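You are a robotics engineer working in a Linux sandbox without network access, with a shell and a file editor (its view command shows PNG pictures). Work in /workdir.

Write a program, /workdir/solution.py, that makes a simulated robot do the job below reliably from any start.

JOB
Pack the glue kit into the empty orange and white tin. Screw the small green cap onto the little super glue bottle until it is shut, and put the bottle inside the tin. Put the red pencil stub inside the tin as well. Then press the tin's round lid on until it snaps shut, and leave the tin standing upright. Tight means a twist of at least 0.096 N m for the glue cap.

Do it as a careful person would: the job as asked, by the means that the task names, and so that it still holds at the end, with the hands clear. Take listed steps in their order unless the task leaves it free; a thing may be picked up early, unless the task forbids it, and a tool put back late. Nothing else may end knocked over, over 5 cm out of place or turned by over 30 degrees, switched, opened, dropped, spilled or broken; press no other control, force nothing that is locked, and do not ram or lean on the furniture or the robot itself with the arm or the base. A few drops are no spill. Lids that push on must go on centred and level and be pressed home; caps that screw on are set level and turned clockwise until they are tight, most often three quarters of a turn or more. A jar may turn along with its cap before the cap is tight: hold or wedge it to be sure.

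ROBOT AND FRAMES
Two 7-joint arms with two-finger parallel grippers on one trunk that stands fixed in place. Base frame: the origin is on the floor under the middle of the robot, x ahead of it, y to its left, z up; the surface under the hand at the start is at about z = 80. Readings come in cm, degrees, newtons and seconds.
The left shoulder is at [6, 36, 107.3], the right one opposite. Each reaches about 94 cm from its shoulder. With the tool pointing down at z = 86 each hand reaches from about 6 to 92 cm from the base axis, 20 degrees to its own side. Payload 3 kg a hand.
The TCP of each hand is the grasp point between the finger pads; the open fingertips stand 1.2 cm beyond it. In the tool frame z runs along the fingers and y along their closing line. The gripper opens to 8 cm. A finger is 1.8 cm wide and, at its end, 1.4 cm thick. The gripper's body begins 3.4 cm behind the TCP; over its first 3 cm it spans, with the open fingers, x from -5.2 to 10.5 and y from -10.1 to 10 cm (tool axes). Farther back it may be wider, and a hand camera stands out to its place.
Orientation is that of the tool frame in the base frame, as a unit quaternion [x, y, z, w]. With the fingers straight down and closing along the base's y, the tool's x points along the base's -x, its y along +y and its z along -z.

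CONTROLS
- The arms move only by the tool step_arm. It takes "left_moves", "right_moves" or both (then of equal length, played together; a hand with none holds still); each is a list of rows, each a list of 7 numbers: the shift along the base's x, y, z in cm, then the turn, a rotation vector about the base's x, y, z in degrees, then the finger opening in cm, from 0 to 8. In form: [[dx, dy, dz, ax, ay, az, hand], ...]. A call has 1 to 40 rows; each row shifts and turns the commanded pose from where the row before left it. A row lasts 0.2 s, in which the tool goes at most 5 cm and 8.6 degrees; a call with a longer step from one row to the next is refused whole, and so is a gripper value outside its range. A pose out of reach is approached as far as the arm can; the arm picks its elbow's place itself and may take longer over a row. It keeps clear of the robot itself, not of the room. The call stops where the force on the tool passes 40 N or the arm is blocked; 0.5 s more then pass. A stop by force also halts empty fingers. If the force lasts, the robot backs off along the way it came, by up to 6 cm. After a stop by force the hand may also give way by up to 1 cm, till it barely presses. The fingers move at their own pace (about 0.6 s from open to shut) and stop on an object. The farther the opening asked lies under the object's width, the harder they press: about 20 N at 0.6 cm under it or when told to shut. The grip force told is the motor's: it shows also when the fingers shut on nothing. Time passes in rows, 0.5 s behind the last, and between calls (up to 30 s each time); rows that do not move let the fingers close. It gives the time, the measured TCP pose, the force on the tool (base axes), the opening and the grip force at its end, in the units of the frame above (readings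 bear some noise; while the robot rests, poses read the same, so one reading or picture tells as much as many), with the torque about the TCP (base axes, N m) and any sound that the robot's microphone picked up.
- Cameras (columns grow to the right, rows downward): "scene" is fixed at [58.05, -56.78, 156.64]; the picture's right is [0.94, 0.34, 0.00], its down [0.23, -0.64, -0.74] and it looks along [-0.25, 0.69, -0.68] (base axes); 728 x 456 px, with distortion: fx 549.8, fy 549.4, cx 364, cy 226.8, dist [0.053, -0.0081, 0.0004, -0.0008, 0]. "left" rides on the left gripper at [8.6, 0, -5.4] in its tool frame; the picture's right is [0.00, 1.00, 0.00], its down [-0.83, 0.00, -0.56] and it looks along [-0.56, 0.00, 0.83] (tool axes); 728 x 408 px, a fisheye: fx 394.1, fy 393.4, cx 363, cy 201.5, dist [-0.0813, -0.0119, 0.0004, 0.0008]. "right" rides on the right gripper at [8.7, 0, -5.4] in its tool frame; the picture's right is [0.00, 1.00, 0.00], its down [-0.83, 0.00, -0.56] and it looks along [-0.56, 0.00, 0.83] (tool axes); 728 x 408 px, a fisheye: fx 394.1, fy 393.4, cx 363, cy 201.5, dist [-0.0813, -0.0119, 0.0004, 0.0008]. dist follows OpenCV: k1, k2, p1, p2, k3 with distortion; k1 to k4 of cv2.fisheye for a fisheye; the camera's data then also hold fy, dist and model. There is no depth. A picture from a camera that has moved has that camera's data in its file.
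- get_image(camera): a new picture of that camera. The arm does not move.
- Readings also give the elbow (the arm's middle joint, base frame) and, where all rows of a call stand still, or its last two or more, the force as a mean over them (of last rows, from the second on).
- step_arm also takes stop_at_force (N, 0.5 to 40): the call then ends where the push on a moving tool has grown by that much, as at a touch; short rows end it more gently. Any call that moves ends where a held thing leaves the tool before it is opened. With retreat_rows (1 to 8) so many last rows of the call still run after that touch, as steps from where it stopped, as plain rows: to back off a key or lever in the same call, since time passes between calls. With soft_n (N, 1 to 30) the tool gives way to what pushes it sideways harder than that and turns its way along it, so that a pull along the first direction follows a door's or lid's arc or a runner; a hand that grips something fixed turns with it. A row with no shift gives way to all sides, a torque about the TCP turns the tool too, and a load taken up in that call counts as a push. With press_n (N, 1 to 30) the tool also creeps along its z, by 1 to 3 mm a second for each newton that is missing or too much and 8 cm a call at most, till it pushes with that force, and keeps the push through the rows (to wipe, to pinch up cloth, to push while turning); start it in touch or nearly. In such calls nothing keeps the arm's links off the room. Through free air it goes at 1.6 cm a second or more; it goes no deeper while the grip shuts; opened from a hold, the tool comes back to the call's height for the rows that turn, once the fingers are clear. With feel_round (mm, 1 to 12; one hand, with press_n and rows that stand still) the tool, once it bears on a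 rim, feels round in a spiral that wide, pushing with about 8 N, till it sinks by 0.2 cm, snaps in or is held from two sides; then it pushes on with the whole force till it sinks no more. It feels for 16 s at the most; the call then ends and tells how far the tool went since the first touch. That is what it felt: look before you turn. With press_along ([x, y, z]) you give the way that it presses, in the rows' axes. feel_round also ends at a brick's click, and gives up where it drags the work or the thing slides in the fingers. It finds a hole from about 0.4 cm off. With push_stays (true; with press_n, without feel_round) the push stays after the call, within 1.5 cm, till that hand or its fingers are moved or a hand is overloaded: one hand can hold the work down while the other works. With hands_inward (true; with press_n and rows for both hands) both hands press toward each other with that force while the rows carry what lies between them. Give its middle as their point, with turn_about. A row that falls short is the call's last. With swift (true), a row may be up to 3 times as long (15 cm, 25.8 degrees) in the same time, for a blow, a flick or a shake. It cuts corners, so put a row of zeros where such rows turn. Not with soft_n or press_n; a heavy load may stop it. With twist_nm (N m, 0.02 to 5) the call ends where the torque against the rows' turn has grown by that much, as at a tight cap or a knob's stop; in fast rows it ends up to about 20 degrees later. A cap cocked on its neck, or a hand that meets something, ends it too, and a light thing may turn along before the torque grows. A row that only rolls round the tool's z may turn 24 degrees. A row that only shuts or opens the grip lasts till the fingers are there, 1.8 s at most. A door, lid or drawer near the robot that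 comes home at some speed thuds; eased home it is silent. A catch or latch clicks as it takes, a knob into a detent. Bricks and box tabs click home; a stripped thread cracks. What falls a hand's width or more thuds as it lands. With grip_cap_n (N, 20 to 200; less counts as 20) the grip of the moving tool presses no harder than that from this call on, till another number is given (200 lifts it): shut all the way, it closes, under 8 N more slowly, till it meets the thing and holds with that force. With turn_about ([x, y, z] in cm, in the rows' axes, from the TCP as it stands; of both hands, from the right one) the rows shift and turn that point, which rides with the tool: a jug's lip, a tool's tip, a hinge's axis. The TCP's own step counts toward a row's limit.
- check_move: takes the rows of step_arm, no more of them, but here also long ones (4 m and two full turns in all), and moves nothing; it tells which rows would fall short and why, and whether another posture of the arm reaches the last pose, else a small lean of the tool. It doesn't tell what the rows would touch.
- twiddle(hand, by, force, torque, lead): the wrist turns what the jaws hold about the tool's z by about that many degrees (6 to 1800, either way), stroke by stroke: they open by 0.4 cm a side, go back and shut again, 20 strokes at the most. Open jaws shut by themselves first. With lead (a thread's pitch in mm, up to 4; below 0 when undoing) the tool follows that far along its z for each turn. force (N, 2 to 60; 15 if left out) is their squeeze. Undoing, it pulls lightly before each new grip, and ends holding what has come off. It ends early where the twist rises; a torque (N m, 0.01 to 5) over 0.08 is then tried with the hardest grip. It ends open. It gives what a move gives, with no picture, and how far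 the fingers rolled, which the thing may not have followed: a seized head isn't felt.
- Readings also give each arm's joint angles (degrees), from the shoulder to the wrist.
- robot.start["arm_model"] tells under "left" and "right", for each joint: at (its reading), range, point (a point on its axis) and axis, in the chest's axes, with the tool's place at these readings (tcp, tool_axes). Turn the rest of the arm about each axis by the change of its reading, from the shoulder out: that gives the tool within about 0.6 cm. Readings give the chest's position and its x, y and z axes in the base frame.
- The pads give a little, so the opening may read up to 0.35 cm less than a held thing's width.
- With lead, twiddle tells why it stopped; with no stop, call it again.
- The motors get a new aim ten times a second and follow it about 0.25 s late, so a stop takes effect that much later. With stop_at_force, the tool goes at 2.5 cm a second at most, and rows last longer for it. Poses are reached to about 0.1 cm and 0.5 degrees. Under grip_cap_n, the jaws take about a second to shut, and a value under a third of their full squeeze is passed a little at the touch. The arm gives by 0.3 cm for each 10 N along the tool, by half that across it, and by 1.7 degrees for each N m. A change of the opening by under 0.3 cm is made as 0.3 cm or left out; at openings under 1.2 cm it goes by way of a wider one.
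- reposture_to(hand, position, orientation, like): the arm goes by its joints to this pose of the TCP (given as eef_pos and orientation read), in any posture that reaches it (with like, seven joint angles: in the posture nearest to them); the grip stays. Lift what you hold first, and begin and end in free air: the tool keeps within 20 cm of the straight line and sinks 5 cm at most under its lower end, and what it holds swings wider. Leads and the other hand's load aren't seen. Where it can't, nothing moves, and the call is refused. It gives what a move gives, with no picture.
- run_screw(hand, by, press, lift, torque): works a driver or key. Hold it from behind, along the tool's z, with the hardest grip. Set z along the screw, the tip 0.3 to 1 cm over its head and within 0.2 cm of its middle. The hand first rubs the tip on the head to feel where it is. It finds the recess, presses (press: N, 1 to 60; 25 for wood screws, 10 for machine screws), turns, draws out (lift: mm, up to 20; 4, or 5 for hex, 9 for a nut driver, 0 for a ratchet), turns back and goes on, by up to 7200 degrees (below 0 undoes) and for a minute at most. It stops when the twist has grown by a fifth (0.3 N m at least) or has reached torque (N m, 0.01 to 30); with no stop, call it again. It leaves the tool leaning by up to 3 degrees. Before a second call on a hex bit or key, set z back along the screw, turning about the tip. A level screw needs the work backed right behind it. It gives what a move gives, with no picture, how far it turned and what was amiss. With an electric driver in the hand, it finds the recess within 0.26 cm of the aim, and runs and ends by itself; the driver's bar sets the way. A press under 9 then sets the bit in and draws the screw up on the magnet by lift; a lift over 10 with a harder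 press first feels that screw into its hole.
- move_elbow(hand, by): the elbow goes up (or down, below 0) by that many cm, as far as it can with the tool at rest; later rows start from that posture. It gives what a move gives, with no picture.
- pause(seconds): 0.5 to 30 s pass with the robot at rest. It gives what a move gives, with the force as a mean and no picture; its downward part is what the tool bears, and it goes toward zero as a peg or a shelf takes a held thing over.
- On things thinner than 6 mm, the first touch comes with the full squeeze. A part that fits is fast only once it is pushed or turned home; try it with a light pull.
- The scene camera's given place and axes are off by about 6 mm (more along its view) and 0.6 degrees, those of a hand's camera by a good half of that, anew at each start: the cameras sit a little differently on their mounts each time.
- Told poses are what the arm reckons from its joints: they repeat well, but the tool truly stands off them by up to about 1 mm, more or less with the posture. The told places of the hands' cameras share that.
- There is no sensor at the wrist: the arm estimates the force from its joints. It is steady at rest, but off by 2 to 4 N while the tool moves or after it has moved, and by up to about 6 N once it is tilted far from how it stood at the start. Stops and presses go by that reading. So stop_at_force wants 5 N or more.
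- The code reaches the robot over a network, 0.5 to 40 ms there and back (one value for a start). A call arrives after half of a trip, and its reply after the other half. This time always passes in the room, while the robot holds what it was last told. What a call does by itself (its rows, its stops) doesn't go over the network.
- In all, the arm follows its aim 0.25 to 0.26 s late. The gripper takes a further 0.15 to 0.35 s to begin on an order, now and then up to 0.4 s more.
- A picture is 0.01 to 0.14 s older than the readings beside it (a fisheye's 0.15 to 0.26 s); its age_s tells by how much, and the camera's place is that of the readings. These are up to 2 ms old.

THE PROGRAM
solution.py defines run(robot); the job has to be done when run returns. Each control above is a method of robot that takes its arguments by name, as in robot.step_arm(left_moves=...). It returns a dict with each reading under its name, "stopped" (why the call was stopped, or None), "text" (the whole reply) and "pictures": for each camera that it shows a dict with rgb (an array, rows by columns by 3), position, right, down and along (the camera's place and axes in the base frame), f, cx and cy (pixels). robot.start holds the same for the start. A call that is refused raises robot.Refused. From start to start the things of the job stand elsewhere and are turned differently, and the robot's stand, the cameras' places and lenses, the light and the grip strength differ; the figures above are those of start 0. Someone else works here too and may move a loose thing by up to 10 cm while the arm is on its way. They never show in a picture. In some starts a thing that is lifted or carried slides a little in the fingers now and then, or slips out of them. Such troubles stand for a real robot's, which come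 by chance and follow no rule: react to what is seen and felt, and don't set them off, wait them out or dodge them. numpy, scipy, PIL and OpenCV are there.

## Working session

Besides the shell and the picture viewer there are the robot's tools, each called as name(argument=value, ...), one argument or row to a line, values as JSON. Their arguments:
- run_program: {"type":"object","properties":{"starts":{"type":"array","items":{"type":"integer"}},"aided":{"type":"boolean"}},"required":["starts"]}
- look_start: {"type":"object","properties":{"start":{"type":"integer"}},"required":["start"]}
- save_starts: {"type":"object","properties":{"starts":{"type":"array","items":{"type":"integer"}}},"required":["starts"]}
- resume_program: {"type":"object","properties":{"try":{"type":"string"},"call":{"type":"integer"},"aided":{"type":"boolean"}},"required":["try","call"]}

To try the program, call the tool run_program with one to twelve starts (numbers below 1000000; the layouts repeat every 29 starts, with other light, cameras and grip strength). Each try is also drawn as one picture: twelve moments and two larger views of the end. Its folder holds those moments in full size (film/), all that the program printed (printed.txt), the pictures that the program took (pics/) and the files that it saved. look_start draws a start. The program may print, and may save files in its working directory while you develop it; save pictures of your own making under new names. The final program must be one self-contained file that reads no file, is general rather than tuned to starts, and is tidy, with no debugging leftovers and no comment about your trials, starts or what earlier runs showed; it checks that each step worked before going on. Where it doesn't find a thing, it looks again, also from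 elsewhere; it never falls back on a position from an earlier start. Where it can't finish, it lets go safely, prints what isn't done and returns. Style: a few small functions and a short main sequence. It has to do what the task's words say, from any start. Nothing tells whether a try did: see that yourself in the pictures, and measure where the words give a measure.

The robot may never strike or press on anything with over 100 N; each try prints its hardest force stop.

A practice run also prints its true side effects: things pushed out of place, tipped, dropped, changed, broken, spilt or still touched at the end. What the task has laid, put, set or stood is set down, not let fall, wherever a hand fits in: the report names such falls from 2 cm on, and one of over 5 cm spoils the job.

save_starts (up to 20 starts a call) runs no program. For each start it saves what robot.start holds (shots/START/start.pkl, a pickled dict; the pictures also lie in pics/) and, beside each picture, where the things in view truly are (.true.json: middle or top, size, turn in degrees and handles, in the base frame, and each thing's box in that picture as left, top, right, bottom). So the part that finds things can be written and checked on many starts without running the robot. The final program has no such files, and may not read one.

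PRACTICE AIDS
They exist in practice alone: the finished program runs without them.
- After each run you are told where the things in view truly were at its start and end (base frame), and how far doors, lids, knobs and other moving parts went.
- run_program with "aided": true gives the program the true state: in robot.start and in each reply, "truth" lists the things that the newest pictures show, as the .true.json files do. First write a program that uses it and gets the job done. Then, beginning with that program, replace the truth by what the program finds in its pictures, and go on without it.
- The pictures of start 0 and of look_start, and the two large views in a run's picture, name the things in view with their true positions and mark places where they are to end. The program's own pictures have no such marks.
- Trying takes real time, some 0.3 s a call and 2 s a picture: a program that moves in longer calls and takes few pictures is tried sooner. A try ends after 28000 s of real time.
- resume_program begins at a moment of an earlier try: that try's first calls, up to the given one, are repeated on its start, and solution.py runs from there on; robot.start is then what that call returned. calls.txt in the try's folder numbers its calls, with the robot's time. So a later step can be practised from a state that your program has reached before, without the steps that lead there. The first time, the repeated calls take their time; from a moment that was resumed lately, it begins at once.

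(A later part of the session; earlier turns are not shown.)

```bash
cd /workdir && cat src/a_head.py src/b_arms.py src/c_view.py
```

```text
"""Packs the glue kit: caps the glue, stows it and the pencil in the tin, and shuts the tin.

Units are cm, degrees, newtons. A hand's pose is (place, yaw, tilt): at yaw 0 its camera looks
along +x, and a positive tilt swings the fingers that way.
"""
import cv2
import numpy as np
from scipy.optimize import least_squares
from scipy.spatial.transform import Rotation

TABLE = 80.0
FINGER = 1.2            # the fingertips stand this far beyond the TCP
TRAVEL = 97.0           # an empty hand at this height clears everything on the bench
TIN_TOP, TIN_R = TABLE + 11.7, 5.3
CAP_H = 2.8
CAP_SHUT = 5.35         # height of the shut cap's lower edge over the bottle's foot
WIDTHS = {"cap": 1.57, "bottle": 2.43, "pencil": 0.65, "tin": 0.38}     # as the jaws read them
RADII = {"cap": 0.8, "fitted cap": 1.3, "bottle": 1.3, "pencil": 2.5, "tin": TIN_R, "lid": 5.3, "laid lid": TIN_R}
TIGHT = 0.096           # N m
HANDS = ("left", "right")
SIDE = {"left": 1, "right": -1}
OTHER = {"left": "right", "right": "left"}
UP, UPRIGHT = np.array([0.0, 0.0, 1.0]), Rotation.identity()
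FLIP = Rotation.from_euler("y", 180, degrees=True)      # from a tool's frame to that of a thing hanging in it
GREEN, RED, GREY, LIGHT = range(4)      # a picture's tones, each 0 on the bench's wood
OUTLINE = 120           # points along an outline
CELL, GRID_SIZE = 0.4, (170, 290)       # the spots of the bench that are searched
GRID = np.c_[np.indices(GRID_SIZE).reshape(2, -1).T * CELL + [22, -58], np.full(np.prod(GRID_SIZE), TABLE)]


class Trouble(Exception):
    """A step did not work out and has to be begun again."""


def at(xy, z):
    return np.array([xy[0], xy[1], z], float)


def heading(yaw):
    return np.array([np.cos(np.radians(yaw)), np.sin(np.radians(yaw)), 0.0])


def bearing(v):
    return float(np.degrees(np.arctan2(v[1], v[0])))


def near_turn(angle, to):
    """The angle, plus whole turns, that lies nearest to `to`."""
    return to + (angle - to + 180) % 360 - 180


def dist(a, b):
    return float(np.hypot(a[0] - b[0], a[1] - b[1]))


def attitude(yaw, tilt=0.0):
    return Rotation.from_euler("ZY", [yaw, 180 - tilt], degrees=True)


# ---------------------------------------------------------------- the arms

class Arms:
    """The robot's controls, in terms of poses to go to."""

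    def __init__(self, robot):
        self.robot = robot
        self.state = robot.start
        self.opening = {hand: 8.0 for hand in HANDS}
        self.load = {hand: None for hand in HANDS}
        self.handled = set()
        self.shoulder = {hand: np.array(robot.start["arm_model"][hand]["point"][0][:2]) for hand in HANDS}
        self.sounds = ""

    def call(self, control, **args):
        try:
            reply = getattr(self.robot, control)(**args)
        except self.robot.Refused as why:
            raise Trouble(f"the robot refused {control}: {why}")
        self.state = {**self.state, **reply}
        self.sounds += " ".join(line for line in reply["text"].splitlines() if line.startswith("heard"))
        return reply

    def place(self, hand):
        return np.array(self.state[hand + "_eef_pos"])

    def rotation(self, hand):
        return Rotation.from_quat(self.state[hand + "_orientation"])

    def width(self, hand):
        return self.state[hand + "_grip_width"]

    def outward(self, hand, xy):
        return bearing(np.subtract(xy[:2], self.shoulder[hand]))

    def angles(self, hand):
        """The hand's yaw, counted on through whole turns as its last joint does, and its tilt."""
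        _, side, along = self.rotation(hand).as_matrix().T
        yaw = bearing(side) - 90
        tilt = np.degrees(np.arctan2(along @ heading(yaw), -along[2]))
        by_joint = self.outward(hand, self.place(hand)) + SIDE[hand] * self.state[hand + "_joint angles"][6]
        return near_turn(yaw, by_joint), float(tilt)

    def wrist_yaws(self, hand, xy, yaws):
        """Those of the yaws that the wrist can take at this place, the easiest first."""
        middle = self.outward(hand, xy) - SIDE[hand] * 45
        yaws = sorted((near_turn(yaw, middle) for yaw in yaws), key=lambda yaw: abs(yaw - middle))
        return [yaw for yaw in yaws if abs(yaw - middle) <= 145]

    def spare_reach(self, hand, xy):
        return min(dist(xy, self.shoulder[hand]) - 29, 78 - dist(xy, self.shoulder[hand]))

    def rows(self, hand, place, yaw, tilt, count):
        yaw0, tilt0 = self.angles(hand)
        shift, last, rows = (place - self.place(hand)) / count, self.rotation(hand), []
        askew = (attitude(yaw0, tilt0).inv() * last).as_rotvec()
        for share in np.arange(1, count + 1) / count:
            now = attitude(yaw0 + share * (yaw - yaw0), tilt0 + share * (tilt - tilt0))
            now = now * Rotation.from_rotvec(askew * (1 - share))
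            rows.append([*shift, *(now * last.inv()).as_rotvec(degrees=True), self.opening[hand]])
            last = now
        return rows

    def play(self, rows, **options):
        """Runs rows for one or both hands; tells whether a stop that was asked for ended them."""
        for first in range(0, len(next(iter(rows.values()))), 40):
            moves = {hand + "_moves": np.round(part[first:first + 40], 4).tolist() for hand, part in rows.items()}
            stopped = self.call("step_arm", **moves, **options)["stopped"]
            if stopped and "stop_at_force" not in options:
                raise Trouble(f"a move ended early: {stopped}")
            if stopped:
                return True
        return False

    def move_all(self, goals, speed=4.5, **options):
        """Takes each hand in a straight line to its (place, yaw, tilt); None keeps a value."""
        count, full = 1, {}
        for hand, goal in goals.items():
            now = (self.place(hand), *self.angles(hand))
            full[hand] = place, yaw, tilt = [old if new is None else new for old, new in zip(now, goal)]
            askew = np.degrees((attitude(*now[1:]).inv() * self.rotation(hand)).magnitude())
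            way, turn = np.linalg.norm(place - now[0]), np.hypot(yaw - now[1], tilt - now[2]) + askew
            count = max(count, int(np.ceil(way / speed)), int(np.ceil(turn / 7.8)))
        stopped = self.play({hand: self.rows(hand, *goal, count) for hand, goal in full.items()}, **options)
        if not stopped and any(np.linalg.norm(self.place(hand) - goal[0]) > 1.5 for hand, goal in full.items()):
            raise Trouble("a place is out of reach")
        return stopped

    def move(self, hand, place=None, yaw=None, tilt=None, speed=4.5, **options):
        return self.move_all({hand: (place, yaw, tilt)}, speed, **options)

    def shift(self, shifts, speed):
        """Moves hands on from where they were last sent, so that a squeeze between them stays."""
        count = int(np.ceil(max(np.linalg.norm(way) for way in shifts.values()) / speed + 1e-6))
        self.play({hand: [[*way / count, 0, 0, 0, self.opening[hand]]] * count for hand, way in shifts.items()})

    def settle(self, hand, place, yaw):
        """Goes a short way with the hand upright, and corrects till it stands exactly over the place."""
        self.move(hand, place, yaw, 0.0, speed=0.8)
        for _ in range(10):
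            if dist(self.place(hand), place) < 0.025:
                return
            self.shift({hand: 0.6 * (place - self.place(hand))}, 1.0)

    def rise(self, hand, z, speed=4.5):
        if self.place(hand)[2] < z - 0.3:
            self.move(hand, at(self.place(hand), z), speed=speed)

    def travel(self, hand, place, yaw, tilt=0.0, over=TRAVEL):
        """Up, across at a safe height, and down."""
        self.rise(hand, over)
        self.move(hand, at(place, max(place[2], over)), yaw, tilt)
        if place[2] < over:
            self.move(hand, place, yaw, tilt)

    def sink(self, hand, place, yaw=None):
        """Goes down through what should be free air."""
        if self.move(hand, place, yaw, speed=0.5, stop_at_force=10):
            raise Trouble("something is in the hand's way")

    def touch(self, hand, lowest):
        """Sinks till the hand or its load meets something; tells whether it did."""
        return self.move(hand, at(self.place(hand), lowest), speed=0.15, stop_at_force=5)

    def grip(self, hand, opening, **options):
        self.opening[hand], self.load[hand] = opening, None
        self.play({hand: [[0, 0, 0, 0, 0, 0, opening]]}, **options)

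    def take(self, hand, name, force=200):
        self.grip(hand, 0, grip_cap_n=force)
        self.load[hand] = name
        self.handled.add(name)
        self.check_hold(hand)

    def holds(self, hand):
        return self.load[hand] is not None and abs(self.width(hand) - WIDTHS[self.load[hand]]) < 0.25

    def check_hold(self, hand):
        if not self.holds(hand):
            raise Trouble(f"the {self.load[hand]} is not in the fingers")

    def roll(self, hand, angle, rate=20.0, **options):
        """Turns the hand about its own axis, clockwise as seen from the wrist."""
        count = int(np.ceil(abs(angle) / rate))
        turn = self.rotation(hand).apply(UP) * angle / count
        self.play({hand: [[0, 0, 0, *turn, self.opening[hand]]] * count}, **options)

    def park(self, hand):
        spot = np.array([40.0, SIDE[hand] * 48, 114.0])
        if np.linalg.norm(self.place(hand) - spot) > 1:
            self.rise(hand, TRAVEL + 5)
            self.move(hand, spot, 0.0, 0.0)


# ---------------------------------------------------------------- pictures and outlines

def sample(image, pixels):
    """The image's values at these pixels; NaN outside it."""
    flat = np.nan_to_num(pixels, nan=-9).reshape(-1, 2).astype(np.float32)
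    rows = np.pad(flat, ((0, -len(flat) % 500), (0, 0))).reshape(-1, 500, 2)
    values = cv2.remap(image, rows, None, cv2.INTER_LINEAR, borderValue=(np.nan,) * 4)
    return values.reshape((-1,) + image.shape[2:])[:len(flat)].reshape(pixels.shape[:-1] + image.shape[2:])


class View:
    """A hand camera's picture, without the fingers. `mount` is the shift and turn that put its told pose right."""

    def __init__(self, picture, mount, fingers):
        self.picture, self.mount = picture, mount
        self.axes = np.array([picture["right"], picture["down"], picture["along"]])
        self.rgb = picture["rgb"].astype(np.float32)
        red, green, blue = np.log(cv2.GaussianBlur(self.rgb, (0, 0), 0.8) + 8).transpose(2, 0, 1)
        warmth, hue, light = red - blue, red + blue - 2 * green, (red + green + blue) / 3
        wood = warmth > 0.5 * np.percentile(warmth, 90)
        hue -= np.median(hue[wood])
        grey = np.clip(1 - warmth / np.median(warmth[wood]), -1, 1)
        self.tones = np.dstack([np.minimum(-1.5 * hue, grey + 0.3), 1.2 * hue, grey, light - np.median(light[wood])])
        rows, columns = np.indices(grey.shape)
        hidden = np.uint8(np.hypot(columns - picture["cx"], rows - picture["cy"]) > 0.95 * picture["f"])
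        for finger in fingers:
            cv2.fillPoly(hidden, [np.int32(self.outline(finger)[1])], 1)
        self.rgb[hidden > 0] = self.tones[hidden > 0] = np.nan

    def mask(self, tone, low, high):
        """0 where the tone is at `low`, 1 where it is at `high`."""
        return np.clip((self.tones[..., tone] - low) / (high - low), 0, 1)

    def pose(self, mount=None):
        mount = self.mount if mount is None else mount
        return (self.picture["position"] + mount[:3] @ self.axes,
                Rotation.from_rotvec(mount[3:], degrees=True).as_matrix() @ self.axes)

    def project(self, points, mount=None):
        position, axes = self.pose(mount)
        seen, lens = (points - position) @ axes.T, self.picture
        off_axis = np.hypot(seen[..., 0], seen[..., 1]) + 1e-9
        angle = np.minimum(np.arctan2(off_axis, seen[..., 2]), 1.5)
        bent = angle * np.polyval([*lens["dist"][::-1], 1], angle ** 2) / off_axis
        return seen[..., :2] * bent[..., None] * [lens["f"], lens["fy"]] + [lens["cx"], lens["cy"]]

    def read(self, points):
        """The four tones seen toward these points."""
        return np.moveaxis(sample(self.tones, self.project(points)), -1, 0)

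    def outline(self, solid, count=OUTLINE):
        """Points along a convex solid's outline, their pixels, and the outward normals there."""
        position, axes = self.pose()
        rays = (solid - position) / np.linalg.norm(solid - position, axis=1)[:, None]
        ahead = rays.mean(0)
        across = np.cross(axes[1], ahead)
        flat = np.c_[rays @ across, rays @ np.cross(ahead, across)] / (rays @ ahead)[:, None]
        loop = cv2.convexHull(flat.astype(np.float32) * 1000, returnPoints=False).ravel()
        loop = np.r_[loop, loop[0]]
        way = np.r_[0, np.cumsum(np.linalg.norm(np.diff(rays[loop], axis=0), axis=1))]
        steps = np.linspace(0, way[-1], count, endpoint=False)
        points = np.stack([np.interp(steps, way, solid[loop, k]) for k in range(3)], 1)
        pixels = self.project(points)
        normals = (np.roll(pixels, -1, 0) - np.roll(pixels, 1, 0))[:, ::-1] * [1, -1]
        return points, pixels, normals / (np.linalg.norm(normals, axis=1)[:, None] + 1e-9)

    def contrast(self, solid, mask, shifts):
        """For each shift of the solid, how much more of the mask lies just inside its outline than outside."""
        points, _, normals = self.outline(solid, 48)
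        pixels = self.project(points + shifts[:, None])
        return np.nan_to_num(sample(mask, pixels - 2.5 * normals) - sample(mask, pixels + 2.5 * normals)).mean(1)

    def edges(self, solid, reach):
        """Outline points, their normals, and the pixels of the sharpest edge within reach of each."""
        points, pixels, normals = self.outline(solid)
        offsets = np.arange(-reach - 1.5, reach + 1.6, 0.5)
        lines = pixels[:, None] + offsets[:, None] * normals[:, None]
        along = normals[:, None, ::-1] * [-1, 1]
        colours = sum(sample(self.rgb, lines + k * along) for k in (-1, 0, 1)) / 3
        steps = np.linalg.norm(colours[:, 4:] - colours[:, :-4], axis=2)
        steps = np.where(np.isnan(steps).any(1)[:, None], 0, steps)
        best = np.argmax(steps[:, 1:-1], 1) + 1
        before, peak, after = (steps[np.arange(len(best)), best + k] for k in (-1, 0, 1))
        found = (peak > 14) & (peak >= before) & (peak >= after)
        shift = offsets[best + 2] + 0.25 * (after - before) / (2 * peak - before - after + 1e-6)
        return points[found], normals[found], (pixels + shift[:, None] * normals)[found]

    def misses(self, edges, points, mount=None):
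        """How far the points lie off the edges found for them, in pixels."""
        _, normals, pixels = edges
        return ((self.project(points, mount) - pixels) * normals).sum(1)


def search(views, shape, place, spans, frame=UPRIGHT):
    """The place, within these spans along the frame's axes, where the shape stands out most, and its contrast."""
    masks = [(view, frame.apply(solid), view.mask(*tone)) for view in views for solid, tone in shape]
    for share, count in ((1, 31), (0.1, 9)):
        steps = np.meshgrid(*[np.linspace(-span, span, count if span else 1) * share for span in spans])
        shifts = frame.apply(np.stack(steps, -1).reshape(-1, 3))
        scores = np.mean([view.contrast(solid + place, mask, shifts) for view, solid, mask in masks], 0)
        place = place + shifts[np.argmax(scores)]
    return place, scores.max()


def fit(views, shape, place, freedom=(1, 1, 0, 0, 0), frame=UPRIGHT):
    """Fits a shape's outlines to the edges in the views, from a close guess; gives its place and frame.

    `freedom` is how far it may be expected to lie off along the frame's axes, and to lean about the first two.
    """
    def moved(change):
        change = change * freedom
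        return place + frame.apply(change[:3]), frame * Rotation.from_rotvec([*change[3:], 0], degrees=True)

    def residuals(change):
        origin, turn = moved(change)
        return np.concatenate([*(view.misses(edges, turn.apply(own) + origin) for view, edges, own in seen), 3 * change])

    change = np.zeros(5)
    for reach in (3.5, 2.0):
        origin, turn = moved(change)
        seen = [(view, view.edges(turn.apply(solid) + origin, reach)) for view in views for solid, _ in shape]
        seen = [(view, edges, turn.inv().apply(edges[0] - origin)) for view, edges in seen if len(edges[0])]
        change = least_squares(residuals, change, loss="cauchy", f_scale=0.6).x
    return moved(change)


def fit_mount(views, shape, places):
    """The camera mount with which the views agree on one place of a thing, that place, and the worst miss."""
    def misses(x):
        return [view.misses(edges, edges[0] - place + [*x[6:], TABLE], x[:6]) for view, edges, place in seen]

    def residuals(x):
        return np.concatenate([*misses(x), np.tile(x[:6] * [0.55, 0.55, 0.55, 0.8, 0.8, 0.8], 40)])

    seen = [(view, view.edges(shape[0][0] + place, 3.0), place) for view, place in zip(views, places)]
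    x = np.r_[views[0].mount, np.mean(places, 0)[:2]]
    for loss in ("soft_l1", "cauchy"):
        x = least_squares(residuals, x, loss=loss, f_scale=0.6).x
    return x[:6], at(x[6:], TABLE), max(np.median(abs(miss)) if len(miss) else np.inf for miss in misses(x))
```

```bash
cd /workdir && cat src/d_things.py src/e_bench.py
```

```text
# ---------------------------------------------------------------- what the things look like

def turned(*profile):
    """The corners of a solid of revolution, from its (radius, height) pairs."""
    return np.vstack([arc(radius, height, 72) for radius, height in profile])


def arc(radius, height, count, half=180, middle=0):
    angles = np.radians(middle + half * ((np.arange(count) + 0.5) * 2 / count - 1))
    return np.c_[radius * np.cos(angles), radius * np.sin(angles), np.full(count, height)]


# A shape is a list of solids, each with the tone that sets it off from what lies round it.
CAP = [(turned((0.81, 0), (0.81, 2.71), (0.77, 2.75)), (GREEN, 0, 0.75))]
BOTTLE = [(turned((1.27, 1.22), (1.27, 3.75)), (LIGHT, 0, -0.8)),
          (turned((1.27, 3.75), (1.27, 4.49), (1.15, 4.75), (0.6, 5.3), (0.55, 5.8)), (LIGHT, -0.8, 0)),
          (turned((1.27, 4.49), (1.15, 4.75), (0.6, 5.3), (0.55, 5.8)), (GREY, 0, 0.5))]
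TIN_WALL = [(turned((5.27, 0.1), (5.27, 11.6)), (GREY, 0, 0.6))]
TIN = [(turned((4.62, 11.31)), (LIGHT, 0, -1.0)), (turned((5.25, 11.35), (5.25, 11.62)), (GREY, 0, 0.6)), *TIN_WALL]
LID = [(turned((1.62, 0.05)), (GREY, 0.7, 0)), (turned((4.94, 0.15)), (GREY, 0, 0.6))]
CAPPED = [(CAP[0][0] + CAP_SHUT * UP, CAP[0][1]), BOTTLE[0]]
SHAPES = {"cap": (CAP, 0.4), "fitted cap": (CAP, 0.3), "bottle": (BOTTLE, 0.2),      # with the least contrast
          "tin": (TIN, 0.12), "lid": (LID, 0.3), "laid lid": (LID, 0.35)}


def finger_solids(width):
    """The two fingers, in the tool's frame."""
    profile = ((0, FINGER), (1.5, FINGER), (0, -1.5), (1, -3.4), (6.5, -3.4))
    return [np.array([[x, side * (width / 2 + y), z] for x in (-1, 1) for y, z in profile]) for side in (1, -1)]


def most(values, share):
    """The level that this share of the values reaches; NaN where too few of them are seen."""
    count = np.sum(~np.isnan(values), 0)
    level = np.take_along_axis(np.sort(values, 0), ((1 - share) * count).astype(int)[None], 0)[0]
    return np.where(count >= 0.6 * len(values), level, np.nan)


def probes(view, spots):
    """Gives a reader of the tones at points round each spot, whose x runs toward the camera."""
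    toward = (view.pose()[0] - spots) * [1, 1, 0]
    toward /= np.linalg.norm(toward, axis=1)[:, None] + 1e-9
    axes = np.stack([toward, np.cross(UP, toward), np.broadcast_to(UP, spots.shape)])
    return lambda *arcs: view.read(spots + np.tensordot(np.vstack(arcs), axes, 1))


# A sign rates, from about 0 to 1, how much each spot looks like the foot of a thing.
def tin_sign(read):
    inside, outside, foot = read(arc(4.0, 11.6, 16)), read(arc(5.9, 11.6, 16)), read(arc(6.4, 0, 6, 80))
    mouth = np.minimum(1.5 * most(outside[LIGHT] - inside[LIGHT], 0.7), 2 * most(inside[GREY], 0.75))
    return np.minimum(mouth, np.nan_to_num(2 + 3 * most(-abs(foot[GREY]), 0.45), nan=2))


def lid_sign(read):
    dot, metal, outside = read(arc(1.1, 0, 6)), read(arc(2.3, 0, 8), arc(4.3, 0, 12)), read(arc(5.9, 0, 12))
    rings = 2 * (most(metal[GREY], 0.85) + np.minimum(most(-dot[GREY], 0.8), most(-outside[GREY], 0.5)))
    return np.minimum(rings, 1.5 + 1.5 * most(metal[LIGHT], 0.5))


def cap_sign(read):
    return read(arc(0.4, 1.0, 3), arc(0.4, 1.8, 3))[GREEN].mean(0)


def pencil_sign(read):
    return np.minimum(read(arc(0.15, 0.4, 3))[RED].mean(0), 2 + 4 * most(-abs(read(arc(3.3, 0, 8))[GREY]), 0.45))


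def bottle_sign(read):
    top, label = read(arc(0.8, 5.0, 6)), read(arc(1.27, 1.9, 4, 50), arc(1.27, 3.0, 4, 50))
    beside = read(arc(2.0, 4.5, 8, 130, 180), arc(2.1, 2.0, 2))
    bright = most(top[LIGHT], 0.75)
    return np.min([0.5 + bright + most(-label[LIGHT], 0.6), 2 + 3 * bright,
                   3 * (most(top[GREY], 0.75) + most(-abs(beside[GREY]), 0.8))], 0)


SIGNS = {"tin": (tin_sign, TABLE), "lid": (lid_sign, TABLE), "laid lid": (lid_sign, TIN_TOP),
         "cap": (cap_sign, TABLE), "fitted cap": (cap_sign, TABLE + CAP_SHUT),
         "bottle": (bottle_sign, TABLE), "pencil": (pencil_sign, TABLE)}


def rate(view, name):
    """The sign of a thing over all the bench."""
    sign, z = SIGNS[name]
    return np.nan_to_num(sign(probes(view, GRID + [0, 0, z - TABLE]))).reshape(GRID_SIZE).astype(np.float32)


def best_spot(ratings):
    """The spot that the views favour, and how well they agree on it: 0 unless two of them are sure."""
    widened = np.sort([cv2.dilate(rating, np.ones((5, 5))) for rating in ratings], 0).clip(0, 1)
    support = widened.sum(0) * (widened[-2] > 0.6)
    peak = cv2.GaussianBlur(np.clip(ratings, 0, 1).sum(0), (0, 0), 1.0) * (support >= 0.9 * support.max())
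    return GRID[np.argmax(peak)], peak.max() * (support.max() > 0)


def bare_wood(view):
    """Where this view sees nothing on the bench."""
    light = cv2.GaussianBlur(view.tones[..., LIGHT], (0, 0), 1.0)
    slope = np.hypot(*np.gradient(light))
    plain = np.float32((slope < 0.025) & (abs(view.tones[..., GREY]) < 0.35))
    return sample(cv2.erode(plain, np.ones((5, 5))), view.project(GRID)).reshape(GRID_SIZE) > 0.5


def pencil_pose(view, guess):
    """The middle of the pencil's red part and the bearing of its axis, or None."""
    steps = np.arange(-4.5, 4.5, 0.08)
    spots = at(guess, TABLE + 0.4) + np.stack(np.meshgrid(steps, steps, [0]), -1).reshape(len(steps), -1, 3)
    count, blobs, stats, _ = cv2.connectedComponentsWithStats(np.uint8(view.read(spots)[RED] > 0.4))
    if count < 2:
        return None
    red = spots[blobs == 1 + np.argmax(stats[1:, cv2.CC_STAT_AREA])]
    spread, axes = np.linalg.eigh(np.cov(red[:, :2].T) + 1e-9) if len(red) > 100 else ([0, 0], None)
    return (at(red.mean(0), TABLE), bearing(axes[:, 1])) if 0.8 < np.sqrt(spread[1]) < 1.7 else None


def lying(yaw):
    """The frame of a thing that lies with its top toward this bearing."""
    return Rotation.from_euler("ZY", [yaw, 90], degrees=True)


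def lying_pose(views, capped, guess):
    """How well a lying cap, alone or on its bottle, fits the views; the cap's middle; the bearing of its top."""
    middle, radius = (CAP_SHUT + CAP_H / 2, 1.3) if capped else (CAP_H / 2, 0.8)
    shape = [(solid - middle * UP, tone) for solid, tone in (CAPPED if capped else CAP)]

    def pose(yaw):
        places, contrasts = zip(*(search([view], shape, at(guess, TABLE + radius), (0, 2, 2), lying(yaw)) for view in views))
        return np.mean(contrasts), np.mean(places, 0), yaw

    return max(map(pose, range(0, 360 if capped else 180, 10)), key=lambda pose: pose[0])


def hollow(view, middle, frame):
    """Whether the cap's end at this place is the open one, which is darker in its middle than at its rim."""
    rim, inside = (np.nanmedian(view.read(middle + frame.apply(arc(radius, 0, 16)))[LIGHT]) for radius in (0.7, 0.3))
    return rim - inside > 0.4


# ---------------------------------------------------------------- finding the things

STATIONS = ((53, 19, 121), (44, 33, 119), (65, 16, 116), (40, 15, 113), (58, 40, 114))
RIVALS = (("cap", "fitted cap"), ("lid", "laid lid"))


class Places(dict):
    """The middle of each thing's foot."""

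    def __missing__(self, name):
        raise Trouble(f"the {name} is not seen on the bench")


class Bench(Arms):
    """The arms with their cameras, and what they have found out."""

    def __init__(self, robot):
        super().__init__(robot)
        self.mounts = {hand: np.zeros(6) for hand in HANDS}
        self.where = Places()
        self.pencil_yaw = 0.0
        self.bare = None        # the spots of GRID on which nothing lies
        self.capped = self.tight = self.pencil_stowed = False

    def look(self, hand):
        self.call("pause", seconds=0.5)     # a picture is older than its pose, so the hand has to be at rest
        picture = self.call("get_image", camera=hand)["pictures"][hand]
        fingers = [self.rotation(hand).apply(solid) + self.place(hand) for solid in finger_solids(self.width(hand))]
        return View(picture, self.mounts[hand], fingers)

    def survey(self, names, *enough):
        """Looks over the bench for these things, from more and more places till one of the sets `enough` is found."""
        views, ratings = [], {name: [] for name in names}
        for hand in HANDS:
            self.rise(hand, TRAVEL + 5)
            self.opening[hand] = 8.0
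        for x, y, z in STATIONS:
            self.move_all({hand: (np.array([x, SIDE[hand] * y, z], float), 0.0, -22.0) for hand in HANDS})
            views += [self.look(hand) for hand in HANDS]
            for name in names:
                ratings[name] += [rate(view, name) for view in views[-2:]]
            self.take_stock(views, ratings)
            if len(views) > 2 and any(wanted <= self.where.keys() for wanted in enough):
                return

    def take_stock(self, views, ratings):
        found = {name: best_spot(ratings[name]) for name in ratings}
        for pair in RIVALS:
            if all(name in found for name in pair):
                del found[min(pair, key=lambda name: found[name][1])]
        self.where = Places({name: at(spot, SIGNS[name][1]) for name, (spot, support) in found.items() if support > 0})
        self.bare = np.any([bare_wood(view) for view in views], 0)
        if "pencil" in self.where:
            nearest = sorted(views, key=lambda view: dist(view.pose()[0], self.where["pencil"]))
            poses = filter(None, (pencil_pose(view, self.where["pencil"]) for view in nearest))
            self.pencil_yaw = next(poses, (None, self.pencil_yaw))[1]

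    def room(self, but=None):
        """Gives a measure of how far places are from the bench's edge and from all things on it but one."""
        taken = np.uint8(~self.bare)
        if but:
            taken[np.hypot(*(GRID - self.where[but]).T[:2]).reshape(GRID_SIZE) < 7.5] = 0
        taken = cv2.morphologyEx(cv2.morphologyEx(taken, cv2.MORPH_CLOSE, np.ones((3, 3))), cv2.MORPH_OPEN, np.ones((5, 5)))
        for name in self.where.keys() - {but}:
            taken[np.hypot(*(GRID - self.where[name]).T[:2]).reshape(GRID_SIZE) < RADII[name]] = 1
        gaps = cv2.distanceTransform(1 - np.pad(taken, 1, constant_values=1), cv2.DIST_L2, 5)[1:-1, 1:-1] * CELL
        return lambda places: np.nan_to_num(sample(gaps, ((places - GRID[0]) / CELL)[..., 1::-1]))

    def sight(self, views, name, span):
        """Where these views show a thing, within the span of where it was."""
        if name == "pencil":
            pose = pencil_pose(views[0], self.where[name])
            if pose:
                self.pencil_yaw = pose[1]
                return pose[0]
        else:
            shape, least = SHAPES[name]
            place, contrast = search(views, shape, self.where[name], (span, span, 0))
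            if contrast > least:
                return fit(views, shape, place)[0]
        raise Trouble(f"the {name} is not where it was")

    def aim(self, hand, name, z, yaw, aside=0.0, span=2.5, within=0.25):
        """Brings the hand over a thing and follows it till a look finds it where it was expected."""
        for _ in range(4):
            expected = self.where[name]
            goal = at(expected + aside, z)
            if dist(self.place(hand), goal) > 3 or abs(self.angles(hand)[0] - yaw) > 20:
                self.travel(hand, at(goal, max(z, TRAVEL - 3)), yaw, over=max(z, TRAVEL))
            if self.place(hand)[2] > z + 0.5:
                self.move(hand, at(goal, self.place(hand)[2]), yaw, 0.0)
                self.sink(hand, goal, yaw)
            self.move(hand, goal, yaw, 0.0, speed=1.0)
            view = self.look(hand)
            self.where[name] = self.sight([view], name, span)
            if dist(self.where[name], expected) < within:
                return view
        raise Trouble(f"the {name} does not stay in place")

    def look_round(self, hand, name):
        views = []
        for turn, aside in ((45, 5), (-45, -5), (-135, 0)):
            yaw = self.outward(hand, self.where[name]) + SIDE[hand] * turn
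            self.travel(hand, at(self.where[name] + aside * heading(yaw + 90), TRAVEL - 2), yaw, over=TRAVEL - 2)
            views.append(self.look(hand))
        return views

    def calibrate(self, hand, name, views):
        """Puts the camera's mount right by views of one thing from several sides."""
        places = [self.sight([view], name, 3.0) for view in views]
        mount, place, miss = fit_mount(views, SHAPES[name][0], places)
        if miss > 1.0 or np.abs(mount).max() > 2.5:
            raise Trouble(f"the views of the {name} do not agree")
        self.mounts[hand][:], self.where[name] = mount, place

    def in_tin(self, hand, tone):
        """Looks straight down into the tin; tells whether something of this tone lies in it."""
        yaw = self.outward(hand, self.where["tin"]) - SIDE[hand] * 90
        self.park(OTHER[hand])
        self.rise(hand, TRAVEL)
        self.opening[hand] = 8.0
        self.move(hand, at(self.where["tin"] + 4.75 * heading(yaw), TRAVEL + 1), yaw, -30.0)
        view = self.look(hand)
        self.where["tin"] = self.sight([view], "tin", 2.5)
        mouth = np.zeros(view.rgb.shape[:2], np.uint8)
        cv2.fillPoly(mouth, [np.int32(view.outline(arc(4.3, 11.3, 36) + self.where["tin"])[1])], 1)
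        return np.sum(view.tones[mouth > 0, tone] > 0.4) > 40
```

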